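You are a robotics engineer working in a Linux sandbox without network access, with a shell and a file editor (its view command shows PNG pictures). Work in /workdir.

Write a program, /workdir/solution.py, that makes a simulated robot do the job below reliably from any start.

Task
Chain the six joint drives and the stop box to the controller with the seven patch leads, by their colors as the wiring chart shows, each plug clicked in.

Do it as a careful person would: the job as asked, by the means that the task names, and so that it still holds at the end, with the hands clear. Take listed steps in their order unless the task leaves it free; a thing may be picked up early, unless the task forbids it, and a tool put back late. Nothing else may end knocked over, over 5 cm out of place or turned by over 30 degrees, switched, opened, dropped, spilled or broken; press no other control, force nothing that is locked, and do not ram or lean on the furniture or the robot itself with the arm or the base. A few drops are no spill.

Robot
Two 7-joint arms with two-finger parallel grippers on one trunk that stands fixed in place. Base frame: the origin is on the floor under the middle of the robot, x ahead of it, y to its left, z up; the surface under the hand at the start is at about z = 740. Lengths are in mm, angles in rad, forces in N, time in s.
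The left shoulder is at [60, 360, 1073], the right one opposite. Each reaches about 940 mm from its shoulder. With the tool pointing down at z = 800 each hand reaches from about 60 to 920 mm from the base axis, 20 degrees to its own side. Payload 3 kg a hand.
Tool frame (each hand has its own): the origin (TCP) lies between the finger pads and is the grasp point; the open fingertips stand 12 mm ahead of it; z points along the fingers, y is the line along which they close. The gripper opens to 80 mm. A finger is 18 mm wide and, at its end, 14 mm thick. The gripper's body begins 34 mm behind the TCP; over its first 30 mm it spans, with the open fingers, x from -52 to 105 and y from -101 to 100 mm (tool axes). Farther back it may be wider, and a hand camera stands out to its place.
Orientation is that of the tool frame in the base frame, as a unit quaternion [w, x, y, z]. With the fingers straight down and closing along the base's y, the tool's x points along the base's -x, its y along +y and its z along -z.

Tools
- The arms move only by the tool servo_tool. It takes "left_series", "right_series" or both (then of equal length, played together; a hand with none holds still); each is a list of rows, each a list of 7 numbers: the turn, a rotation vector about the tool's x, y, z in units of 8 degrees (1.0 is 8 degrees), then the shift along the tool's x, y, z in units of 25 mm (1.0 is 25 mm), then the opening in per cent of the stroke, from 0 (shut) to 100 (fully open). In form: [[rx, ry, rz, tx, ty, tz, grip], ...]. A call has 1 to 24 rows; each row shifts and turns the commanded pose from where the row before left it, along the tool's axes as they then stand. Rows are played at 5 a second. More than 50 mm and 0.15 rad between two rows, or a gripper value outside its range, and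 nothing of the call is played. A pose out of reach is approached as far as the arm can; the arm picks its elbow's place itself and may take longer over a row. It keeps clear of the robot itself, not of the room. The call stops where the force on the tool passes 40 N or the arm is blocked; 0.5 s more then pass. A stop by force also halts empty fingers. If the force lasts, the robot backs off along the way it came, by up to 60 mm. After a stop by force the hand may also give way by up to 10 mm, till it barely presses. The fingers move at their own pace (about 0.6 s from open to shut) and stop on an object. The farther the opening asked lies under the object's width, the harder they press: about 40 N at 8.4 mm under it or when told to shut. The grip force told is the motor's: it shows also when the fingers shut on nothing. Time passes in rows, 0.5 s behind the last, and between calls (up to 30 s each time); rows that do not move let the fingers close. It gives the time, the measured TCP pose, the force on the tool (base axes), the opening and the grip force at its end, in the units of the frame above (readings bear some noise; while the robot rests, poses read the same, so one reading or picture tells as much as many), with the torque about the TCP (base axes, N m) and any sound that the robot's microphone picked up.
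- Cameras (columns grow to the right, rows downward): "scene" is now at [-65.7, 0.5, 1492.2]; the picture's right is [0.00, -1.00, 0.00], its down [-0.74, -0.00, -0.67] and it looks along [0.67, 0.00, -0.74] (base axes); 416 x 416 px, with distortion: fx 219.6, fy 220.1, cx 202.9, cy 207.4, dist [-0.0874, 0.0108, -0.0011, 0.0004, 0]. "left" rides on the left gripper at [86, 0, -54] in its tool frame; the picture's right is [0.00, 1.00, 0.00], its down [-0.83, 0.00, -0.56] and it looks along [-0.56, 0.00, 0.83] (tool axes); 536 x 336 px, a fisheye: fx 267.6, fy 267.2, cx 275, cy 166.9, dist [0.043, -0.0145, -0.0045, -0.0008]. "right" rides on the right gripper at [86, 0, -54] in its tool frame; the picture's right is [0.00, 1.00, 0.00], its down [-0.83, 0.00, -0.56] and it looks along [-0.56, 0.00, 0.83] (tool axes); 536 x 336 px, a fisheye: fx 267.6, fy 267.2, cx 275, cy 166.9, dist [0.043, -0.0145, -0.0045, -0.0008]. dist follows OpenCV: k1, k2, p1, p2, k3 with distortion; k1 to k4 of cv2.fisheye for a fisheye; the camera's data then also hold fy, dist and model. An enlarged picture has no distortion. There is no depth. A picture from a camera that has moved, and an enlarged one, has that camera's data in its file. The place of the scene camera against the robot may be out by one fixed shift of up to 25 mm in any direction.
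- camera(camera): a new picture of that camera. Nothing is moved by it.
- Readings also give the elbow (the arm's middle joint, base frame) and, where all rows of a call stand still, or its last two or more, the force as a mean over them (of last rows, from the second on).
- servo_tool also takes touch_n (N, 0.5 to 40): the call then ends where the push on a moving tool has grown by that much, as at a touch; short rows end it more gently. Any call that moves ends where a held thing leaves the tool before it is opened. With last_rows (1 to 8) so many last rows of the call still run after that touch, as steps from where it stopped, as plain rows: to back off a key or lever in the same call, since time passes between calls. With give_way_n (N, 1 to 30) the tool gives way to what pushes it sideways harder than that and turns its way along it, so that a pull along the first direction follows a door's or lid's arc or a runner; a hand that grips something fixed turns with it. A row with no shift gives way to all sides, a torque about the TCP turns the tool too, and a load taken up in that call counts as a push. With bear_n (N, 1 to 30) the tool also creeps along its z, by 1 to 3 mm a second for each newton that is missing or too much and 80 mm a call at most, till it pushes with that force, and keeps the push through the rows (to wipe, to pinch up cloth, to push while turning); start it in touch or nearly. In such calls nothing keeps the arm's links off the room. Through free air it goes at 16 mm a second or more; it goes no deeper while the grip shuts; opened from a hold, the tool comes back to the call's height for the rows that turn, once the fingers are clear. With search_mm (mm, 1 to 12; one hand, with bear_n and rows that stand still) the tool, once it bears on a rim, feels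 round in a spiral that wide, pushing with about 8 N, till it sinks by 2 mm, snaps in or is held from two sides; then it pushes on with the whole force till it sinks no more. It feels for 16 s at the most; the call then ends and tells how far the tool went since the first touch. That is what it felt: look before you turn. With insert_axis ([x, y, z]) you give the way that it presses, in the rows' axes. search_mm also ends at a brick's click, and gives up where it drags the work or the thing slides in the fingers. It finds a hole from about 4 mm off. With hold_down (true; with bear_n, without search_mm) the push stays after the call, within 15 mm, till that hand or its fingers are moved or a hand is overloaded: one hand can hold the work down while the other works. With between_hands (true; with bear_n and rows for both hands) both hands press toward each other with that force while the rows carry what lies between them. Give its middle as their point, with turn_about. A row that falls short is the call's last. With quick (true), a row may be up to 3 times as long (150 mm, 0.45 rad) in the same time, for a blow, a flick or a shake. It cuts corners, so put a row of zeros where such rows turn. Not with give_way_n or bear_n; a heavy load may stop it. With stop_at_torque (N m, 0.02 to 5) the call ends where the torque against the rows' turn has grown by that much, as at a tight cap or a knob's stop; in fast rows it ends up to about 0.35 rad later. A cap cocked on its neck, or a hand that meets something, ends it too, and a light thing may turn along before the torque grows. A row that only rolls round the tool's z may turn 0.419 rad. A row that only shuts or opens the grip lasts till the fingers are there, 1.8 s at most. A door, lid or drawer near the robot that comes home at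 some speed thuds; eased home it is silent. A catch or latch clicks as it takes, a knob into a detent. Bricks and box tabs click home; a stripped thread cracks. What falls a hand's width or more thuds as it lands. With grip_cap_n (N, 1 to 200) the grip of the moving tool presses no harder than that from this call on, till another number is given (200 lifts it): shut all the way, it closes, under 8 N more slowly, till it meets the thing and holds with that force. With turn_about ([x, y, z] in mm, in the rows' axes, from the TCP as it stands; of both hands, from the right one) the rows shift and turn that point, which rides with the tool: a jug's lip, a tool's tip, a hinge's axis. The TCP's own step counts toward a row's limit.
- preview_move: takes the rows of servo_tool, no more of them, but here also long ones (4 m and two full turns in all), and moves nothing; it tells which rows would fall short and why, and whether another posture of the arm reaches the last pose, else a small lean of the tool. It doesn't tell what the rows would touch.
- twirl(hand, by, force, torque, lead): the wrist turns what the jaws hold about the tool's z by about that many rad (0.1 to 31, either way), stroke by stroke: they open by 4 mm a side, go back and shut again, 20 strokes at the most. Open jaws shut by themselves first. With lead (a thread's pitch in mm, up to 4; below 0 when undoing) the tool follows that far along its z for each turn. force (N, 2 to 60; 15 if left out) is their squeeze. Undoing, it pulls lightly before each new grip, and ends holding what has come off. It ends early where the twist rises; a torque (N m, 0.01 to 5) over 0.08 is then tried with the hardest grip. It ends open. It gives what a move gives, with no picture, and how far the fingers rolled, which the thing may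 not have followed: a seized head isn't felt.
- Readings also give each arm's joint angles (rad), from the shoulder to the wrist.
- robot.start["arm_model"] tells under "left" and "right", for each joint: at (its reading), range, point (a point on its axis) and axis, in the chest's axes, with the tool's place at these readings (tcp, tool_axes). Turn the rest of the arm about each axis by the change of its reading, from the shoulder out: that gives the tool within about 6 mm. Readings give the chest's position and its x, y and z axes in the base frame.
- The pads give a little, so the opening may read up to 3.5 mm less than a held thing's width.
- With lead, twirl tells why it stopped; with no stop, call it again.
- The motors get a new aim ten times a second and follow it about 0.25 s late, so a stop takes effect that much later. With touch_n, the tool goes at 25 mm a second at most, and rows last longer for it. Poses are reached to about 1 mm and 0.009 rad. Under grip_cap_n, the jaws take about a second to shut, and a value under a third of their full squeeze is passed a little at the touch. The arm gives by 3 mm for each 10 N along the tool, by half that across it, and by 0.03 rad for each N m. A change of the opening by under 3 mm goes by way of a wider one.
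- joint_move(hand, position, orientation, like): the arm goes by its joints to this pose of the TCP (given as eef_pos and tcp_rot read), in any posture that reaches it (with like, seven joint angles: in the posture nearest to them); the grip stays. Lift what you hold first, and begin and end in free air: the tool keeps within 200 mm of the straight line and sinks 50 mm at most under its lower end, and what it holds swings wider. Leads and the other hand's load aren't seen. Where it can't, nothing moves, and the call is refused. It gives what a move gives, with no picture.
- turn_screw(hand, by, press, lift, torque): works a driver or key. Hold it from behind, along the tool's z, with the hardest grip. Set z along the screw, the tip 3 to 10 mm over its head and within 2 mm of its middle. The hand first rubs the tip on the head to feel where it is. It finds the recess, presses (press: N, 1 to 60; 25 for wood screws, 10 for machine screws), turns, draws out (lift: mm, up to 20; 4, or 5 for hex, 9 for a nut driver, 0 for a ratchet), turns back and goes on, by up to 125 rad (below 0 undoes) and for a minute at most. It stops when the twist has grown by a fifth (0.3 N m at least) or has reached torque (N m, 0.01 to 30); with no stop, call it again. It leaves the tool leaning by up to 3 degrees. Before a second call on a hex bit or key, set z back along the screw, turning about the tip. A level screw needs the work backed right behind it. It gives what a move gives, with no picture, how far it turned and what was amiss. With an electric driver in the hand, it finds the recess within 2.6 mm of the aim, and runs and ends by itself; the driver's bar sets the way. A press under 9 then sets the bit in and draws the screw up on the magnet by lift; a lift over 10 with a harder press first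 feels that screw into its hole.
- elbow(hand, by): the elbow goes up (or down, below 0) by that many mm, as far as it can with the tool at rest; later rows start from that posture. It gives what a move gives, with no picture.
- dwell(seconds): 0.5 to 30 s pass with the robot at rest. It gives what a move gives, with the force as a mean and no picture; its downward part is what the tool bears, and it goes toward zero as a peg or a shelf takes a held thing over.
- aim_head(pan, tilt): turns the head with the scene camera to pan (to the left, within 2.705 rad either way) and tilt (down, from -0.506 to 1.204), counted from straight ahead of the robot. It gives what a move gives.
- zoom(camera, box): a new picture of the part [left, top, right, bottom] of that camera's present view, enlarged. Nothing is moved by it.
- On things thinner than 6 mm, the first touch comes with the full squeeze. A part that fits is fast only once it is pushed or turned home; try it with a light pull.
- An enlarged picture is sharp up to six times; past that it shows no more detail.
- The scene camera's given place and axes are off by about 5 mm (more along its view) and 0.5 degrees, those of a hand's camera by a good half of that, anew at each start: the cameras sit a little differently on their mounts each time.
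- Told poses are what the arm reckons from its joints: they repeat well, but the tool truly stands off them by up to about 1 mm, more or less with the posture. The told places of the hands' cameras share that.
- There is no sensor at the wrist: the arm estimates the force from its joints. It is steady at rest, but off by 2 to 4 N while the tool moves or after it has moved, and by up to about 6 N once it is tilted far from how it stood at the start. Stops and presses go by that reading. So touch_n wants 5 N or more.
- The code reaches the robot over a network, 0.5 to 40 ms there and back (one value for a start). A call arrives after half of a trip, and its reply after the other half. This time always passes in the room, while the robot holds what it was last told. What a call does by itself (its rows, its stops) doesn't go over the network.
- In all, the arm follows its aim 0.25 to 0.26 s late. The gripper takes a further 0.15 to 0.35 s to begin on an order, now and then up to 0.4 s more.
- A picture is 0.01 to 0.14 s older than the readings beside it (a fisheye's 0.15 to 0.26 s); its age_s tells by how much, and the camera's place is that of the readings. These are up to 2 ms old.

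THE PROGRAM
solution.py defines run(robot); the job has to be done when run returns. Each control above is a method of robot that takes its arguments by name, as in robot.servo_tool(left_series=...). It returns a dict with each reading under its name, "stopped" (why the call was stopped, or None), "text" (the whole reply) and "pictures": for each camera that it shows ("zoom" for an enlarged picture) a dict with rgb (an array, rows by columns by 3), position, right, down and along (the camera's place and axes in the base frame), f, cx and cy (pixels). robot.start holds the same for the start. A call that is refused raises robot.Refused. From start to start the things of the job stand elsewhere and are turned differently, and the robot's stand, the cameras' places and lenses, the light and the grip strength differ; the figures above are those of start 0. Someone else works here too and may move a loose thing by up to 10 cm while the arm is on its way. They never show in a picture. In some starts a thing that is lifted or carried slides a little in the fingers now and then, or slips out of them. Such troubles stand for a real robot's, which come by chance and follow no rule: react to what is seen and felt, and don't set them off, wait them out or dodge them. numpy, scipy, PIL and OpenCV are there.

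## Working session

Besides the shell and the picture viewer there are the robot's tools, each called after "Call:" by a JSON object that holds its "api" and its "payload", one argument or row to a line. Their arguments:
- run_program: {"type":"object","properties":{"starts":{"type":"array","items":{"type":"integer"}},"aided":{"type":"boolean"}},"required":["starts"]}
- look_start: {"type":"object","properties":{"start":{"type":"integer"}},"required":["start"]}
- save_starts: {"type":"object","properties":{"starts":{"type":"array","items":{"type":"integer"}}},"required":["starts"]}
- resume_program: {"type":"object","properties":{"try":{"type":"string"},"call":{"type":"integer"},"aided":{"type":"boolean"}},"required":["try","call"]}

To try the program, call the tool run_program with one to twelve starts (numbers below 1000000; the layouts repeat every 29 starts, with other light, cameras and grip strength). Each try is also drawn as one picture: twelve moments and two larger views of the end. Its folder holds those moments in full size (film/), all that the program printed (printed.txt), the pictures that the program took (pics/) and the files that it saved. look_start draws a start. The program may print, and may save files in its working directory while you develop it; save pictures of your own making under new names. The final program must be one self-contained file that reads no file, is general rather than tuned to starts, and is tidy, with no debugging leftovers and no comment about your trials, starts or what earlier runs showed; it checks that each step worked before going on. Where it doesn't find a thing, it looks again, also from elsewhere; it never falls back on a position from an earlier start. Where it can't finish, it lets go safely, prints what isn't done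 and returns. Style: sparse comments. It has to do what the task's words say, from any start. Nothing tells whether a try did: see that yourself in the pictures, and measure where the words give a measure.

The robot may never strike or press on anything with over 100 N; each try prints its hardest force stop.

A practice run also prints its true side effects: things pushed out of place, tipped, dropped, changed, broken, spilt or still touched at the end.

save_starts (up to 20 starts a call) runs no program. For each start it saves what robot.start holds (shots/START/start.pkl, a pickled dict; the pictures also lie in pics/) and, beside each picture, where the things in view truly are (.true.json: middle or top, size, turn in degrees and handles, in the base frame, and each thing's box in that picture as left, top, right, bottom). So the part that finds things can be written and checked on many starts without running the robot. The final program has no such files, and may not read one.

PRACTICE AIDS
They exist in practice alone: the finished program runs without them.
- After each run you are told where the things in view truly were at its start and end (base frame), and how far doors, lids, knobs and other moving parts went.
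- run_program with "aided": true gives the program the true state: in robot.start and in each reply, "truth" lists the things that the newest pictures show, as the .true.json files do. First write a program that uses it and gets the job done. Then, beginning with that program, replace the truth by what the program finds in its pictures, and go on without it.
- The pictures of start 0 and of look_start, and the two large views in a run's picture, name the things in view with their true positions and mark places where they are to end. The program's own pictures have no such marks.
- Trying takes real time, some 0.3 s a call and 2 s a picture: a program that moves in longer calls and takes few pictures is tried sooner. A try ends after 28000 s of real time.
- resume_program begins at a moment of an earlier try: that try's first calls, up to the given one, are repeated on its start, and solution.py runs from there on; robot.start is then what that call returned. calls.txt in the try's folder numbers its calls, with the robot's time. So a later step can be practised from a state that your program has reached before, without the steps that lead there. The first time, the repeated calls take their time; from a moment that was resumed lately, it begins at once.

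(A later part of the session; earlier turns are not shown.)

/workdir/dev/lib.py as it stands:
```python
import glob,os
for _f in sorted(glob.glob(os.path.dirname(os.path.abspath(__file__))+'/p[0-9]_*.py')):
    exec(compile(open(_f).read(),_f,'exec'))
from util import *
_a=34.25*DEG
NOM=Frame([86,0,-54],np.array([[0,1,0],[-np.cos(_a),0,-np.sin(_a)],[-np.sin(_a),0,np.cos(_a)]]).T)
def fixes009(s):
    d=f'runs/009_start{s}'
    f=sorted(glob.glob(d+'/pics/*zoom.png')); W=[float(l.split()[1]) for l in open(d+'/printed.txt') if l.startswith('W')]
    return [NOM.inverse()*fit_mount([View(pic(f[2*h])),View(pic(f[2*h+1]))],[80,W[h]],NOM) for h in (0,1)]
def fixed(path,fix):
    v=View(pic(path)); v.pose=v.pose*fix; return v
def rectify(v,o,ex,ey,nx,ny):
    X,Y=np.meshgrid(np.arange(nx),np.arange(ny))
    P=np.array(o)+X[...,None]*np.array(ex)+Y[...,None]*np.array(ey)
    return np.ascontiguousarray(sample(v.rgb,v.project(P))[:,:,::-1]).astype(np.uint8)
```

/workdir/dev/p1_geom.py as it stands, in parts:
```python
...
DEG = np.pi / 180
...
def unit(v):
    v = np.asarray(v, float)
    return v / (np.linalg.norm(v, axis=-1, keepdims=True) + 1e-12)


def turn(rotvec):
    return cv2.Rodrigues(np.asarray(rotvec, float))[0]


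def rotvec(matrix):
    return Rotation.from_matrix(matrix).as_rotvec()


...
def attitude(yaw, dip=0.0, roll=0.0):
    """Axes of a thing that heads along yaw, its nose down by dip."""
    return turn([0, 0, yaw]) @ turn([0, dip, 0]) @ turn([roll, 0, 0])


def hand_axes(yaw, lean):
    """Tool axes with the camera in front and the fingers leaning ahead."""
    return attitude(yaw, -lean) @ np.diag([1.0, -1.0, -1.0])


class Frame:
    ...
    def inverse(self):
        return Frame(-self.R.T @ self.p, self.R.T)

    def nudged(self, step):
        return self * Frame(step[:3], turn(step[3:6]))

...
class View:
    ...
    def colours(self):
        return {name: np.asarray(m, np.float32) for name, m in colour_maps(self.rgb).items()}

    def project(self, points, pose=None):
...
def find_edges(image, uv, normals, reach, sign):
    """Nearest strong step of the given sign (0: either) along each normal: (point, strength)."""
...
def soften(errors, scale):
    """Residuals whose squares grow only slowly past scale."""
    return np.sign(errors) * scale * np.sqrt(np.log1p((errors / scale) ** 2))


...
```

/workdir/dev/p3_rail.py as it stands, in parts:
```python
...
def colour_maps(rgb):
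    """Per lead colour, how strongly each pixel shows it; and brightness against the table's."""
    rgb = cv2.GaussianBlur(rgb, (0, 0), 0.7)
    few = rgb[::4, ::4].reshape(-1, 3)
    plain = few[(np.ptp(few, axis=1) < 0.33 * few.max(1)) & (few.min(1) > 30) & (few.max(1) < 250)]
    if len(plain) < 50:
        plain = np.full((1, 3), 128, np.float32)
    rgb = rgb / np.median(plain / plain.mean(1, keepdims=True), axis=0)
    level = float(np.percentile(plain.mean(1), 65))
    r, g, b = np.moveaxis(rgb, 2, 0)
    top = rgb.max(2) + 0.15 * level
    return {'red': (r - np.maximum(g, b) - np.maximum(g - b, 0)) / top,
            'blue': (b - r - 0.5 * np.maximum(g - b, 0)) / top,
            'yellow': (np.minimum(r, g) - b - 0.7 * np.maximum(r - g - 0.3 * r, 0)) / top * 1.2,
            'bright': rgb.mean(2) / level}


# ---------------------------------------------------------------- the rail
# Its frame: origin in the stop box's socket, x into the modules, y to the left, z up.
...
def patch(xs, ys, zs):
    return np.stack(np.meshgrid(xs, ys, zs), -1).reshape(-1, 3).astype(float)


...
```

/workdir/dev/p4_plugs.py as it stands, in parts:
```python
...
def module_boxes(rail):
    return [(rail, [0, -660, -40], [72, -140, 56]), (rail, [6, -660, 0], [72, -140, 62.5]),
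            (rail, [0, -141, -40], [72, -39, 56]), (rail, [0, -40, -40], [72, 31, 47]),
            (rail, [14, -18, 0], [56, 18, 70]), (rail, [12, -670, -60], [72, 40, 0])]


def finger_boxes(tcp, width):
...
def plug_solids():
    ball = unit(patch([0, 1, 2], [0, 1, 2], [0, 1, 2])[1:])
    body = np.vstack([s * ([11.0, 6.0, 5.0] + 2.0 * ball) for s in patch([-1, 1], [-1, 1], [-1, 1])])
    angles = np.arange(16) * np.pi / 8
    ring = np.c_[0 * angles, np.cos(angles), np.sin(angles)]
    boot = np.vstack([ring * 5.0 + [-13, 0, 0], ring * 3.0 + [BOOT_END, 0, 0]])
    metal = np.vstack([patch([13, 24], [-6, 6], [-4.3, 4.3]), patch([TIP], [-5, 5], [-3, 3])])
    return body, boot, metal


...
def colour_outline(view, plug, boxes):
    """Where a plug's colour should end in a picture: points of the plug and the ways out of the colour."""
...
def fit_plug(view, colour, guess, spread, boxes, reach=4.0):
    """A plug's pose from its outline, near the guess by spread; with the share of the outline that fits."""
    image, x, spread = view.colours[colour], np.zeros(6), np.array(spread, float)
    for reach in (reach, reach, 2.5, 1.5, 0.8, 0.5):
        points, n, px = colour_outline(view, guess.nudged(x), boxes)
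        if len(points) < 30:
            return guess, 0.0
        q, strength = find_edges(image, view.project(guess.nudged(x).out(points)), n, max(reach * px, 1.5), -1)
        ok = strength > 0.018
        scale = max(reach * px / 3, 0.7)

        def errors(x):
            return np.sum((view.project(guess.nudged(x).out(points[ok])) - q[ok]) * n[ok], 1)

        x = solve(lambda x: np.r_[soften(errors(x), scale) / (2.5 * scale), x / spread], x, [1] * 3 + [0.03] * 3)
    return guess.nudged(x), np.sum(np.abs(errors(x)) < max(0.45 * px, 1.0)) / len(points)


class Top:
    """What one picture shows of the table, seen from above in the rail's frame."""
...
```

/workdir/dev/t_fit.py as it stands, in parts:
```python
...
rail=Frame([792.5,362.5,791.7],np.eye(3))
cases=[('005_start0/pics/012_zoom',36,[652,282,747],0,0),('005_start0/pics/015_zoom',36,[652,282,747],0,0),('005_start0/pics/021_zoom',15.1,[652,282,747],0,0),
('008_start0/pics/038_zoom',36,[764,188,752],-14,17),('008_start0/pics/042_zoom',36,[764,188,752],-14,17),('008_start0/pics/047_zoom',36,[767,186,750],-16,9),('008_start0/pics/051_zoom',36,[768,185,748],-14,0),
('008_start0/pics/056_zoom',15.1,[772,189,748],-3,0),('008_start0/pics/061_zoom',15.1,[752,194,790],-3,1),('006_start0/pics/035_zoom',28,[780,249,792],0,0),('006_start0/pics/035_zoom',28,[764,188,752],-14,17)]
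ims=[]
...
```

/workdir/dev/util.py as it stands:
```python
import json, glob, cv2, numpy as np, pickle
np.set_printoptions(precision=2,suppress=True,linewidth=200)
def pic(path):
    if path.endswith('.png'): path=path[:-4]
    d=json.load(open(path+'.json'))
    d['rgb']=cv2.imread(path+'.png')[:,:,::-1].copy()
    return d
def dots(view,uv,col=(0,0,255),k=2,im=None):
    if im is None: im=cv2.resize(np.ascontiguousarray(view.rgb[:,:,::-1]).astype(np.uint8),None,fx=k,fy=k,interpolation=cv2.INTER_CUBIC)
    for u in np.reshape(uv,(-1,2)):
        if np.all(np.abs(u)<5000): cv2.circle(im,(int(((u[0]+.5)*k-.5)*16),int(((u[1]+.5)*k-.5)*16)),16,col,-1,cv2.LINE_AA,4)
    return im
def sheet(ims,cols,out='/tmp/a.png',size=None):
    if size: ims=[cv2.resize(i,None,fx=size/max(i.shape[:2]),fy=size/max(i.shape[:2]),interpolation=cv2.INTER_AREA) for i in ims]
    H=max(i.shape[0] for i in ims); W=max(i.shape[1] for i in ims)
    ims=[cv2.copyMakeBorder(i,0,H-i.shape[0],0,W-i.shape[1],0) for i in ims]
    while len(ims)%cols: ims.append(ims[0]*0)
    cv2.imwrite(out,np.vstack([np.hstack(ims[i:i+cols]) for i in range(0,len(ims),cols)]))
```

View /tmp/a.png

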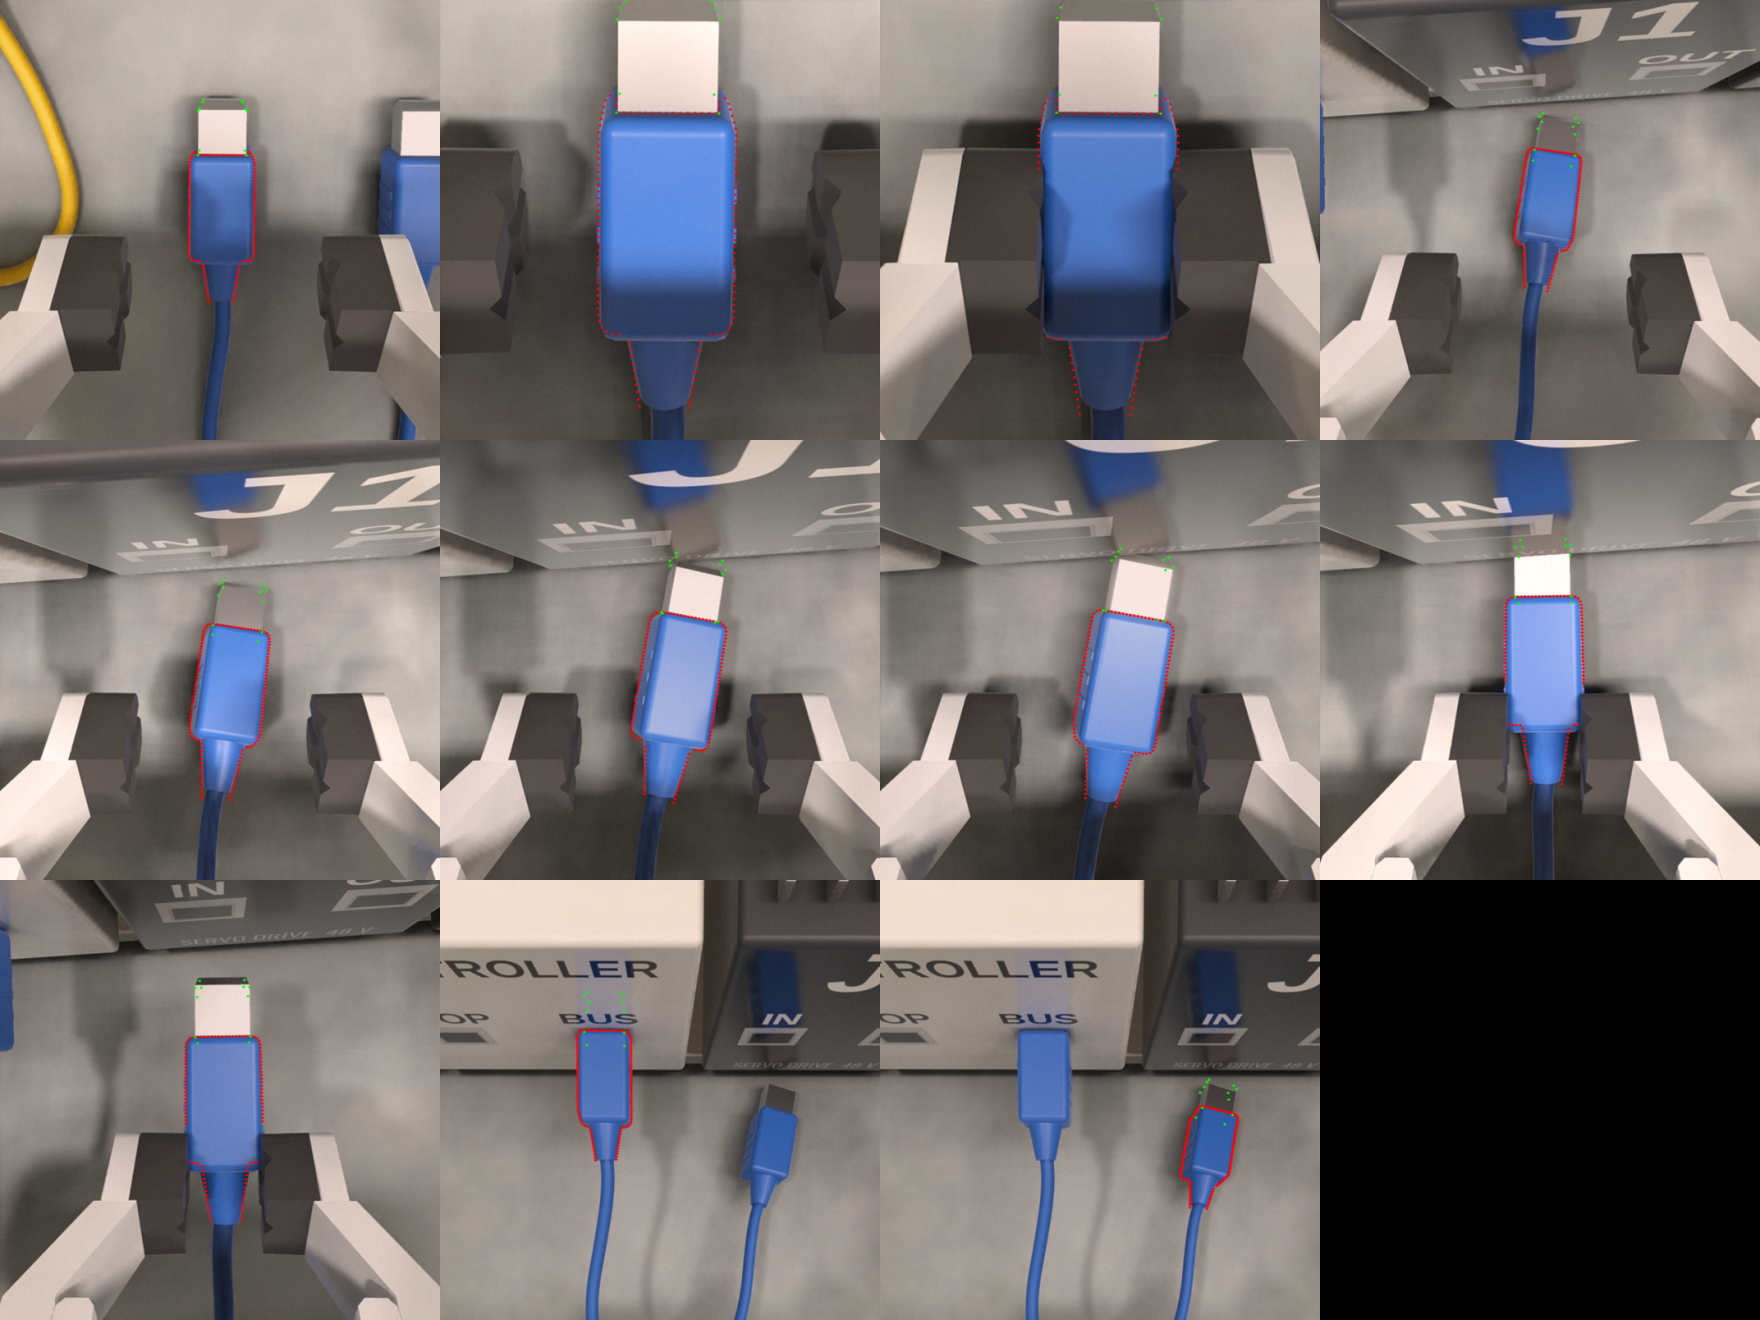

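```bash
cd /workdir; python3 - <<'EOF'
s=open('dev/p3_rail.py').read()
a=s.index("    top = rgb.max(2)"); b=s.index("# ---------------------------------------------------------------- the rail")
s=s[:a]+'''    tints = {'red': r - np.maximum(g, b) - np.maximum(g - b, 0),
             'blue': b - r - 0.5 * np.maximum(g - b, 0),
             'yellow': 1.2 * (np.minimum(r, g) - b - 0.7 * np.maximum(0.7 * r - g, 0))}
    maps = {'bright': rgb.mean(2) / level}
    for name, tint in tints.items():
        maps[name] = tint / (rgb.max(2) + 0.15 * level)
        maps[name + ' edges'] = tint / (cv2.GaussianBlur(rgb.max(2), (0, 0), 6) + 0.15 * level)
    return maps


'''+s[b:]
open('dev/p3_rail.py','w').write(s)
EOF
cat > dev/t_dims.py <<'EOF'
import sys,time; sys.path.insert(0,'dev')
import lib
from lib import *
fx=fixes009(0)
rail=Frame([792.5,362.5,791.7],np.eye(3))
def solids(d):
    L,W,H,r,b0,b1,be,mw,mh=d
    ball = unit(patch([0, 1, 2], [0, 1, 2], [0, 1, 2])[1:])
    body = np.vstack([s * ([L/2-r, W-r, H-r] + r * ball) for s in patch([-1, 1], [-1, 1], [-1, 1])])+[13-L/2,0,0]
    angles = np.arange(16) * np.pi / 8
    ring = np.c_[0 * angles, np.cos(angles), np.sin(angles)]
    boot = np.vstack([ring * b0 + [13-L, 0, 0], ring * b1 + [be, 0, 0]])
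    metal = np.vstack([patch([13, 24], [-mw, mw], [-mh, mh]), patch([26], [-5, 5], [-3, 3])])
    return body, boot, metal
cases=[('005_start0/pics/012_zoom',0,36,[652,282,747],2.6,0,1),('005_start0/pics/015_zoom',0,36,[652,282,747],2.6,0,1),('005_start0/pics/021_zoom',0,15.1,[652,282,747],2.6,0,1),
('008_start0/pics/038_zoom',0,36,[764,188,752],-12,17,0),('008_start0/pics/042_zoom',0,36,[764,188,752],-12,17,0),('008_start0/pics/051_zoom',0,36,[768,185,748],-14,0,0),
('008_start0/pics/056_zoom',0,15.1,[772,189,748],-3,0,0),('008_start0/pics/061_zoom',0,15.1,[752,194,790],-3,1,0),('006_start0/pics/035_zoom',0,28,[780,249,792],0,0,1),('006_start0/pics/035_zoom',0,28,[764,188,752],-12,17,0)]
V=[]
for f,h,w,p,yaw,dip,flat in cases:
    v=fixed('runs/'+f,fx[h]); tcp=v.pose*fx[h].inverse()*NOM.inverse()
    V.append((v,finger_boxes(tcp,w)+module_boxes(rail),Frame(p,attitude(yaw*DEG,dip*DEG)),flat))
def signed(view,P,sol,q,kind):
    uv=view.project(P.out(sol[kind])).astype(np.float32)
    hull=cv2.convexHull(uv,returnPoints=False).ravel(); uv=view.project(P.out(sol[kind]))[hull]
    st=np.roll(uv,-1,0)-uv; n=unit(st)[:,::-1]*[1,-1]; n*=np.sign(np.sum((uv-uv.mean(0))*n))
    return np.sum((q[:,None]-uv)*n,2).max(1)
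d=np.array([28,8,7,1.5,4.7,2.8,-26,6,4.3]); X=np.zeros((len(V),6))
d0=d.copy()
for it,(reach,im) in enumerate([(2,'blue'),(1,'blue'),(.6,'blue edges'),(.5,'blue edges'),(.4,'blue edges')]):
    lib.SOLIDS=solids(d); obs=[]
    for (v,boxes,g,flat),x in zip(V,X):
        P=g.nudged(x); pts,n,px=colour_outline(v,P,boxes)
        q,s=find_edges(v.colours[im],v.project(P.out(pts)),n,max(reach*px,1.5),-1)
        kind=np.argmin([np.abs(signed(v,P,lib.SOLIDS,v.project(P.out(pts)),k)) for k in range(3)],0)
        ok=s>0.018; obs.append((q[ok],kind[ok]))
    def res(z):
        d=z[:9]; X=z[9:].reshape(-1,6); sol=solids(d); r=[(d-d0)/[2,.5,.2,1,1,1,.5,.5,.5]]
        for (v,boxes,g,flat),x,(q,kind) in zip(V,X,obs):
            for k in range(3):
                if (kind==k).any(): r.append(soften(signed(v,g.nudged(x),sol,q[kind==k],k),1.0)/1.5)
            r.append(x/([2,2,.4,.01,.005,.1] if flat else [2,2,.7,.2,.025,.1]))
        return np.concatenate(r)
    z=least_squares(res,np.r_[d,X.ravel()],x_scale=[1]*9+[1,1,1,.03,.03,.03]*len(V),max_nfev=15).x
    d=z[:9]; X=z[9:].reshape(-1,6); print(d)
print(X*[1,1,1,57,57,57])
EOF
python3 dev/t_dims.py
```

```text
[ 27.78   7.96   7.08   2.09   5.44   3.21 -26.02   5.9    4.24]
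[ 27.83   7.98   7.12   2.21   5.44   3.21 -26.02   5.89   4.33]
[ 27.62   7.96   7.06   2.11   5.46   3.14 -26.02   5.86   5.14]
[ 27.63   7.96   7.04   2.12   5.46   3.14 -26.02   5.87   5.13]
[ 27.62   7.96   7.04   2.11   5.47   3.14 -26.02   5.87   5.14]
[[-0.16  0.29  0.23  0.06 -0.    0.04]
 [ 0.16  0.24  0.39  0.07  0.02  0.07]
 [ 0.15  0.13  0.39  0.08  0.02  0.09]
 [-0.63  0.01 -0.16  7.83  0.39  0.1 ]
 [-0.68 -0.23 -0.14  8.11  0.46  0.18]
 [-1.23  0.74 -0.03 10.39  0.1  -0.2 ]
 [-0.79  0.77 -0.93 -2.35 -1.08 -0.16]
 [-0.73  0.77 -0.92 -0.84 -1.31 -0.15]
 [-0.98  0.91 -0.14  0.1   0.02  0.03]
 [-1.17  0.52 -0.2   7.97  0.36  0.3 ]]
```

```bash
cd /workdir; python3 - <<'EOF'
s=open('dev/p4_plugs.py').read()
s=s.replace("s * ([11.0, 6.0, 5.0] + 2.0 * ball) for s in patch([-1, 1], [-1, 1], [-1, 1])])","s * ([11.7, 5.86, 4.94] + 2.1 * ball) for s in patch([-1, 1], [-1, 1], [-1, 1])]) - [0.8, 0, 0]")
s=s.replace("ring * 5.0 + [-13, 0, 0], ring * 3.0","ring * 5.47 + [-14.6, 0, 0], ring * 3.14")
s=s.replace("[-6, 6], [-4.3, 4.3]","[-5.9, 5.9], [-4.9, 4.9]")
s=s.replace("image, x, spread = view.colours[colour], np.zeros(6), np.array(spread, float)","x, spread = np.zeros(6), np.array(spread, float)")
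s=s.replace("        q, strength = find_edges(image, view.project(guess","        image = view.colours[colour if reach > 1 else colour + ' edges']\n        q, strength = find_edges(image, view.project(guess")
open('dev/p4_plugs.py','w').write(s)
EOF
python3 dev/t_fit.py
```

```text
005 012 dp [-0.02  0.29  0.71] dyaw 2.6 ddip -0.7 roll 0.1 q 1.00 px 4.7 t 0.10 level 0.54
005 015 dp [0.25 0.25 0.66] dyaw 2.7 ddip -0.5 roll 0.0 q 0.99 px 9.4 t 0.10 level 0.58
005 021 dp [0.21 0.15 0.6 ] dyaw 2.7 ddip -0.4 roll 0.1 q 0.98 px 9.4 t 0.09 level 0.57
008 038 dp [-0.65  0.14 -0.17] dyaw 2.1 ddip 1.8 roll 8.0 q 1.00 px 3.9 t 0.10 level 0.59
008 042 dp [-0.77 -0.08 -0.13] dyaw 2.2 ddip 1.5 roll 8.3 q 0.99 px 4.6 t 0.10 level 0.54
008 047 dp [0.53 0.55 8.87] dyaw 2.5 ddip -15.2 roll -2.4 q 0.86 px 5.5 t 0.10 level 0.33
008 051 dp [-0.9   1.01  0.28] dyaw -0.2 ddip 0.4 roll 10.0 q 1.00 px 5.5 t 0.10 level 0.35
008 056 dp [-0.71  0.73 -1.1 ] dyaw -0.3 ddip -2.3 roll -3.5 q 0.94 px 5.5 t 0.10 level 0.42
008 061 dp [-0.67  0.69 -1.23] dyaw -0.3 ddip -4.0 roll -2.6 q 0.99 px 5.5 t 0.10 level 0.47
006 035 dp [-0.83  1.   -0.79] dyaw 0.6 ddip 4.6 roll 0.3 q 0.97 px 3.6 t 0.09 level 0.55
006 035 dp [-1.06  0.78  0.28] dyaw 2.2 ddip 1.0 roll 8.0 q 1.00 px 2.9 t 0.09 level 0.64
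```

```bash
cd /workdir
cat > dev/x_reach.py <<'EOF'
def run(robot):
    log = open('log.txt', 'w')
    r = robot.start
    log.write(repr({k: v for k, v in r.items() if k != 'pictures'}) + '\n')
    def pose(r, h):
        q = r[h + '_tcp_rot']
        return Frame(r[h + '_eef_pos'], Rotation.from_quat([*q[1:], q[0]]).as_matrix())
    def rows(a, b, n, g=100):
        rv = rotvec(a.R.T @ b.R)
        return [[float(v) for v in [*(rv / n / (8 * DEG)), *((a.R @ turn(rv * i / n)).T @ (b.p - a.p) / n / 25), g]] for i in range(n)]
    for h, s in (('left', 1), ('right', -1)):
        a = pose(r, h)
        for b in (Frame([560, 300 * s, 1050], hand_axes(s * np.pi / 2, 0)), Frame([560, 300 * s, 1000], hand_axes(0, 34 * DEG))):
            r2 = robot.servo_tool(**{h + '_series': rows(a, b, 14)}); a = b
        log.write(r2['text'] + '\n' + repr({k: v for k, v in r2.items() if k not in ('pictures', 'text')}) + '\n')
        for lean, x, z, yaw in [(30, 776, 801, 0), (42, 762, 757, 8), (42, 770, 802, 0), (30, 720, 930, 0), (30, 700, 757, 0), (30, 700, 757, 30), (30, 700, 757, -30), (30, 600, 757, 0), (30, 600, 757, 35), (30, 600, 757, -35), (30, 500, 757, 0), (30, 450, 757, 0), (30,550,930,0), (0, 600, 757, 0)]:
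            for d in (1, -1):
                b = Frame([x, 300 * s, z], hand_axes(yaw * DEG, lean * DEG))
                c = Frame(b.p + [0, -s * d * 22 * 30, 0], b.R)
                t = robot.preview_move(**{h + '_series': rows(a, b, 2) + rows(b, c, 22)})
                log.write(f'{h} {lean} {x} {z} {yaw} {d}: ' + t['text'].replace('\n', ' | ') + '\n')
        log.write(repr({k: v for k, v in t.items() if k not in ('pictures', 'text')}) + '\n')
    log.close()
EOF
cat dev/p1_geom.py dev/x_reach.py > solution.py
```

```text
(no output)
```

Call:
{"api": "run_program", "payload": {
  "starts": [0],
  "aided": true
}}

```text
start 0: the program ran to its end; ended at 13 s after 60 calls; force stops 0; side effects: none; picture: runs/010_start0/film.png
truly, at the start (base frame, mm): red patch lead middle [573.0, 53.0, 743.0]; red plug middle [644.0, 70.0, 747.0], turned -97.0 degrees; red plug middle [638.0, 20.0, 747.0], turned -97.0 degrees; blue patch lead middle [584.0, 254.0, 743.0]; blue plug middle [652.0, 282.0, 747.0], turned -87.0 degrees; blue plug middle [655.0, 232.0, 747.0], turned -87.0 degrees; blue patch lead middle [596.0, -54.0, 743.0]; blue plug middle [664.0, -26.0, 747.0], turned -87.0 degrees; blue plug middle [666.0, -76.0, 747.0], turned -87.0 degrees; blue patch lead middle [650.0, -264.0, 743.0]; blue plug middle [724.0, -267.0, 747.0], turned -112.0 degrees; blue plug middle [705.0, -313.0, 747.0], turned -112.0 degrees; yellow patch lead middle [660.0, 354.0, 743.0]; yellow plug middle [714.0, 405.0, 747.0], turned -66.0 degrees; yellow plug middle [734.0, 359.0, 747.0], turned -66.0 degrees; yellow patch lead middle [663.0, 84.0, 745.0]
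truly, at the end (base frame, mm): red patch lead middle [573.0, 53.0, 743.0]; red plug middle [644.0, 70.0, 747.0], turned -97.0 degrees; red plug middle [638.0, 20.0, 747.0], turned -97.0 degrees; blue patch lead middle [584.0, 254.0, 743.0]; blue plug middle [652.0, 282.0, 747.0], turned -87.0 degrees; blue plug middle [655.0, 232.0, 747.0], turned -87.0 degrees; blue patch lead middle [596.0, -54.0, 743.0]; blue plug middle [664.0, -26.0, 747.0], turned -87.0 degrees; blue plug middle [666.0, -76.0, 747.0], turned -87.0 degrees; blue patch lead middle [650.0, -264.0, 743.0]; blue plug middle [724.0, -267.0, 747.0], turned -112.0 degrees; blue plug middle [705.0, -313.0, 747.0], turned -112.0 degrees; yellow patch lead middle [660.0, 354.0, 743.0]; yellow plug middle [714.0, 405.0, 747.0], turned -66.0 degrees; yellow plug middle [734.0, 359.0, 747.0], turned -66.0 degrees; yellow patch lead middle [663.0, 84.0, 745.0]
```

```bash
cd /workdir; ls runs/010_start0; sed -n 1p runs/010_start0/log.txt | cut -c1-900; grep -n "^{" runs/010_start0/log.txt | sed -n 2,3p | cut -c1-1300;  grep -E "^(left|right) [0-9]" runs/010_start0/log.txt | head -4 | cut -c1-700
```

```text
calls.txt
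film
film.png
log.txt
pics
printed.txt
solution.py
{'stopped': None, 'text': 'clock: 0.0\nleft_eef_pos: [579.0, 387.0, 1087.7]\nleft_tcp_rot: [0.0, 0.0, 1.0, 0.0]\nleft_ft_force: [0.0, 0.0, 0.0]\nleft_wrist_torque: [0.0, 0.0, 0.0]\nleft_width: 80.1\nleft_gripper_force: 0.0\nleft_joint angles: [-0.049, -0.094, -0.002, 2.136, 0.0, 1.1, -0.051]\nleft_elbow: [112.0, 362.8, 1394.9]\nright_eef_pos: [568.4, -205.6, 1095.7]\nright_tcp_rot: [0.0, -0.001, 1.0, 0.0]\nright_ft_force: [0.0, 0.0, 0.0]\nright_wrist_torque: [0.0, 0.0, 0.0]\nright_width: 80.1\nright_gripper_force: 0.1\nright_joint angles: [0.206, -0.066, 0.086, 2.084, 0.007, 1.126, 0.29]\nright_elbow: [117.9, -339.9, 1393.7]\nchest position: [-0.2, 0.1, 1073.1]\nchest axes: [[1.0, 0.0004, 0.0], [-0.0004, 1.0, 0.0], [0.0, 0.0, 1.0]]\nhead pan, tilt: [0.005, 0.833]', 'clock': 0.0, 'left_eef_pos': [579.0, 387.0, 1087.7], 'left_tcp_rot': [0.0, 0.0, 1.0, 0.0], 'left_ft_force': [0.0, 0.0, 0.0]
23:{'stopped': None, 'clock': 6.8, 'left_eef_pos': [559.7, 299.9, 999.8], 'left_tcp_rot': [0.001, 0.956, 0.0, 0.294], 'left_ft_force': [0.2, 0.6, 0.3], 'left_wrist_torque': [-0.01, 0.0, 0.19], 'left_width': 80.1, 'left_gripper_force': 0.0, 'left_joint angles': [0.087, -0.143, -0.072, 2.665, -0.668, 0.026, -2.466], 'left_elbow': [97.0, 363.1, 1397.0], 'right_eef_pos': [568.5, -205.6, 1095.6], 'right_tcp_rot': [0.0, -0.001, 1.0, 0.0], 'right_ft_force': [1.5, -1.5, -0.6], 'right_wrist_torque': [0.22, 0.14, -0.06], 'right_width': 80.1, 'right_gripper_force': 0.2, 'right_joint angles': [0.206, -0.066, 0.087, 2.082, 0.007, 1.124, 0.29], 'right_elbow': [118.0, -339.9, 1393.8], "left joints allow a turn about the tool's z of": [1.396, -5.934], 'chest position': [-0.1, -0.0, 1073.1], 'chest axes': [[1.0, 0.0, -0.0001], [0.0, 1.0, 0.0001], [0.0001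, -0.0001, 1.0]], 'head pan, tilt': [0.005, 0.833], 'truth': [{'name': 'red patch lead', 'centre': [573.0, 53.0, 743.0], 'corners': [[543.0, 36.0, 742.0], [614.0, 23.0, 747.0], [621.0, 73.0, 747.0], [549.0, 77.0, 742.0]], 'top_z': 747.0}, {'name': 'red plug', 'centre': [644.0, 70.0, 747.0], 'size': [16.0, 14.0, 52.0], 'yaw': -97.0, 'tilt': 90, 'foot_top_z': [740.0, 754.0]}, {'name': 'red plug', 'centre': [638.0, 20.0, 747.0], 'size': [16.0, 14.0, 
52:{'stopped': None, 'left hand would fall short': 'row 24 (row 24: joint 2, 7 at its end (1 is at the shoulder); short by 27.0 mm and 0.0 rad; no clear posture reaches the last pose from here; it does with the tool turned by [0.367, -0.367, 0.0] rad about the base axes)', 'truth': [{'name': 'red patch lead', 'centre': [573.0, 53.0, 743.0], 'corners': [[543.0, 36.0, 742.0], [614.0, 23.0, 747.0], [621.0, 73.0, 747.0], [549.0, 77.0, 742.0]], 'top_z': 747.0}, {'name': 'red plug', 'centre': [644.0, 70.0, 747.0], 'size': [16.0, 14.0, 52.0], 'yaw': -97.0, 'tilt': 90, 'foot_top_z': [740.0, 754.0]}, {'name': 'red plug', 'centre': [638.0, 20.0, 747.0], 'size': [16.0, 14.0, 52.0], 'yaw': -97.0, 'tilt': 90, 'foot_top_z': [740.0, 754.0]}, {'name': 'blue patch lead', 'centre': [584.0, 254.0, 743.0], 'corners': [[552.0, 270.0, 742.0], [555.0, 236.0, 742.0], [631.0, 231.0, 747.0], [628.0, 281.0, 747.0]], 'top_z': 747.0}, {'name': 'blue plug', 'centre': [652.0, 282.0, 747.0], 'size': [16.0, 14.0, 52.0], 'yaw': -87.0, 'tilt': 90, 'foot_top_z': [740.0, 754.0]}, {'name': 'blue plug', 'centre': [655.0, 232.0, 747.0], 'size': [16.0, 14.0, 52.0], 'yaw': -87.0, 'tilt': 90, 'foot_top_z': [740.0, 754.0]}, {'name': 'blue patch lead', 'centre': [596.0, -54.0, 743.0], 'corners': [[564.0, -38.0, 742.0], [566
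left 30 776 801 0 1: left hand would fall short: row 17, 18, 19, 20, 21, 22, 23, 24 (row 17: the arm is stretched; short by 11.0 mm and 0.0 rad; no clear posture reaches the last pose from here)
left 30 776 801 0 -1: left hand would fall short: row 21, 22, 23, 24 (row 21: joint 2, 7 at its end (1 is at the shoulder); short by 20.0 mm and 0.0 rad; no clear posture reaches the last pose from here)
left 42 762 757 8 1: left hand would fall short: row 18, 19, 20, 21, 22, 23, 24 (row 18: the arm is stretched; short by 31.0 mm and 0.0 rad; no clear posture reaches the last pose from here)
left 42 762 757 8 -1: left hand would fall short: row 22, 23, 24 (row 22: joint 2, 7 at its end (1 is at the shoulder); short by 21.0 mm and 0.0 rad; no clear posture reaches the last pose from here)
```

```bash
cd /workdir; python3 - <<'EOF'
import re
for l in open('runs/010_start0/log.txt'):
    m=re.match(r'(left|right) (\d+) (\d+) (\d+) (-?\d+) (-?1): (.*)',l)
    if not m: continue
    h,lean,x,z,yaw,d,t=m.groups(); s=1 if h=='left' else -1
    if d=='-1': 
        k=re.search(r'row (\d+): (.*?); short by ([\d.]+)',t)
        if k and int(k.group(1))<15: print('   outward',t[:150])
        continue
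    k=re.search(r'row (\d+): (.*?); short by ([\d.]+) mm and ([\d.]+)',t)
    if k: print(h,lean,x,z,yaw,'-> y',300*s-s*30*(int(k.group(1))-2),k.group(2)[:40],k.group(3),k.group(4))
    else: print(h,lean,x,z,yaw,t[:100])
import ast
d=ast.literal_eval(open('runs/010_start0/log.txt').readline())
print(d['arm_model']['left'])
EOF
```

```text
left 30 776 801 0 -> y -150 the arm is stretched 11.0 0.0
left 42 762 757 8 -> y -180 the arm is stretched 31.0 0.0
left 42 770 802 0 -> y -180 the arm is stretched 12.0 0.0
left 30 720 930 0 -> y -90 the arm would meet the other arm 28.0 0.0
left 30 700 757 0 -> y -240 the arm is stretched 30.0 0.0
left 30 700 757 30 -> y -180 the arm is stretched 24.0 0.0
left 30 700 757 -30 -> y -240 the arm is stretched 5.0 0.0
   outward left hand would fall short: row 14, 15, 16, 17, 18, 19, 20, 21, 22, 23, 24 (row 14: joint 2, 7 at its end (1 is at the shoulder); short by 10.0 mm and
left 30 600 757 0 -> y -300 the arm is stretched 8.0 0.0
left 30 600 757 35 -> y -240 the arm is stretched 11.0 0.0
left 30 600 757 -35 -> y -330 the arm is stretched 4.0 0.0
   outward left hand would fall short: row 13, 14, 15, 16, 17, 18, 19, 20, 21, 22, 23, 24 (row 13: joint 2, 7 at its end (1 is at the shoulder); short by 12.0 mm
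left 30 500 757 0 -> y -360 the arm is stretched 9.0 0.0
left 30 450 757 0 every row is in reach
left 30 550 930 0 -> y -180 the arm would meet the other arm 9.0 0.0
left 0 600 757 0 -> y -240 the arm is stretched 11.0 0.0
right 30 776 801 0 -> y 150 the arm is stretched 11.0 0.0
right 42 762 757 8 -> y 180 the arm is stretched 12.0 0.0
right 42 770 802 0 -> y 180 the arm is stretched 12.0 0.0
right 30 720 930 0 -> y 210 the arm would meet the other arm 20.0 0.0
right 30 700 757 0 -> y 210 the arm would meet the other arm 7.0 0.0
right 30 700 757 30 -> y 240 the arm is stretched 5.0 0.0
   outward right hand would fall short: row 14, 15, 16, 17, 18, 19, 20, 21, 22, 23, 24 (row 14: joint 2, 7 at its end (1 is at the shoulder); short by 9.0 mm and
right 30 700 757 -30 -> y 180 the arm is stretched 29.0 0.0
right 30 600 757 0 -> y 270 the arm would meet the other arm 11.0 0.0
right 30 600 757 35 -> y 330 the arm is stretched 5.0 0.0
   outward right hand would fall short: row 13, 14, 15, 16, 17, 18, 19, 20, 21, 22, 23, 24 (row 13: joint 5, 6 at its end (1 is at the shoulder); short by 32.0 m
right 30 600 757 -35 -> y 210 the arm would meet the other arm 14.0 0.0
right 30 500 757 0 -> y 360 the arm is stretched 9.0 0.0
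right 30 450 757 0 every row is in reach
right 30 550 930 0 -> y 180 the arm would meet the other arm 18.0 0.0
right 0 600 757 0 -> y 240 the arm would meet the other arm 33.0 0.0
{'at': [-0.04939, -0.09477, -0.00192, 2.13663, -0.00017, 1.10008, -0.05096], 'range': [[-2.86234, 2.86234], [-1.72788, 1.72788], [-2.86234, 2.86234], [0.10472, 3.03687], [-2.86234, 2.86234], [-0.57596, 3.12414], [-3.64774, 2.07694]], 'point': [[60.0, 360.0, 0.0], [60.0, 360.0, 0.0], [30.1, 358.5, 314.6], [112.1, 362.7, 322.4], [491.3, 382.2, 221.6], [491.3, 382.2, 221.6], [579.1, 386.8, 114.6]], 'axis': [[0.0, 0.0, -1.0], [-0.0494, 0.9988, 0.0], [0.0946, 0.0047, -0.9955], [-0.0514, 0.9987, -0.0002], [-0.8899, -0.0457, 0.4538], [-0.0513, 0.9987, 0.0], [0.0003, 0.0, 1.0]], 'slides': [False, False, False, False, False, False, False], 'tcp': [579.1, 386.8, 14.6], 'tool_axes': [[-1.0, -0.0003, 0.0003], [-0.0003, 1.0, 0.0], [-0.0003, 0.0, -1.0]]}
```

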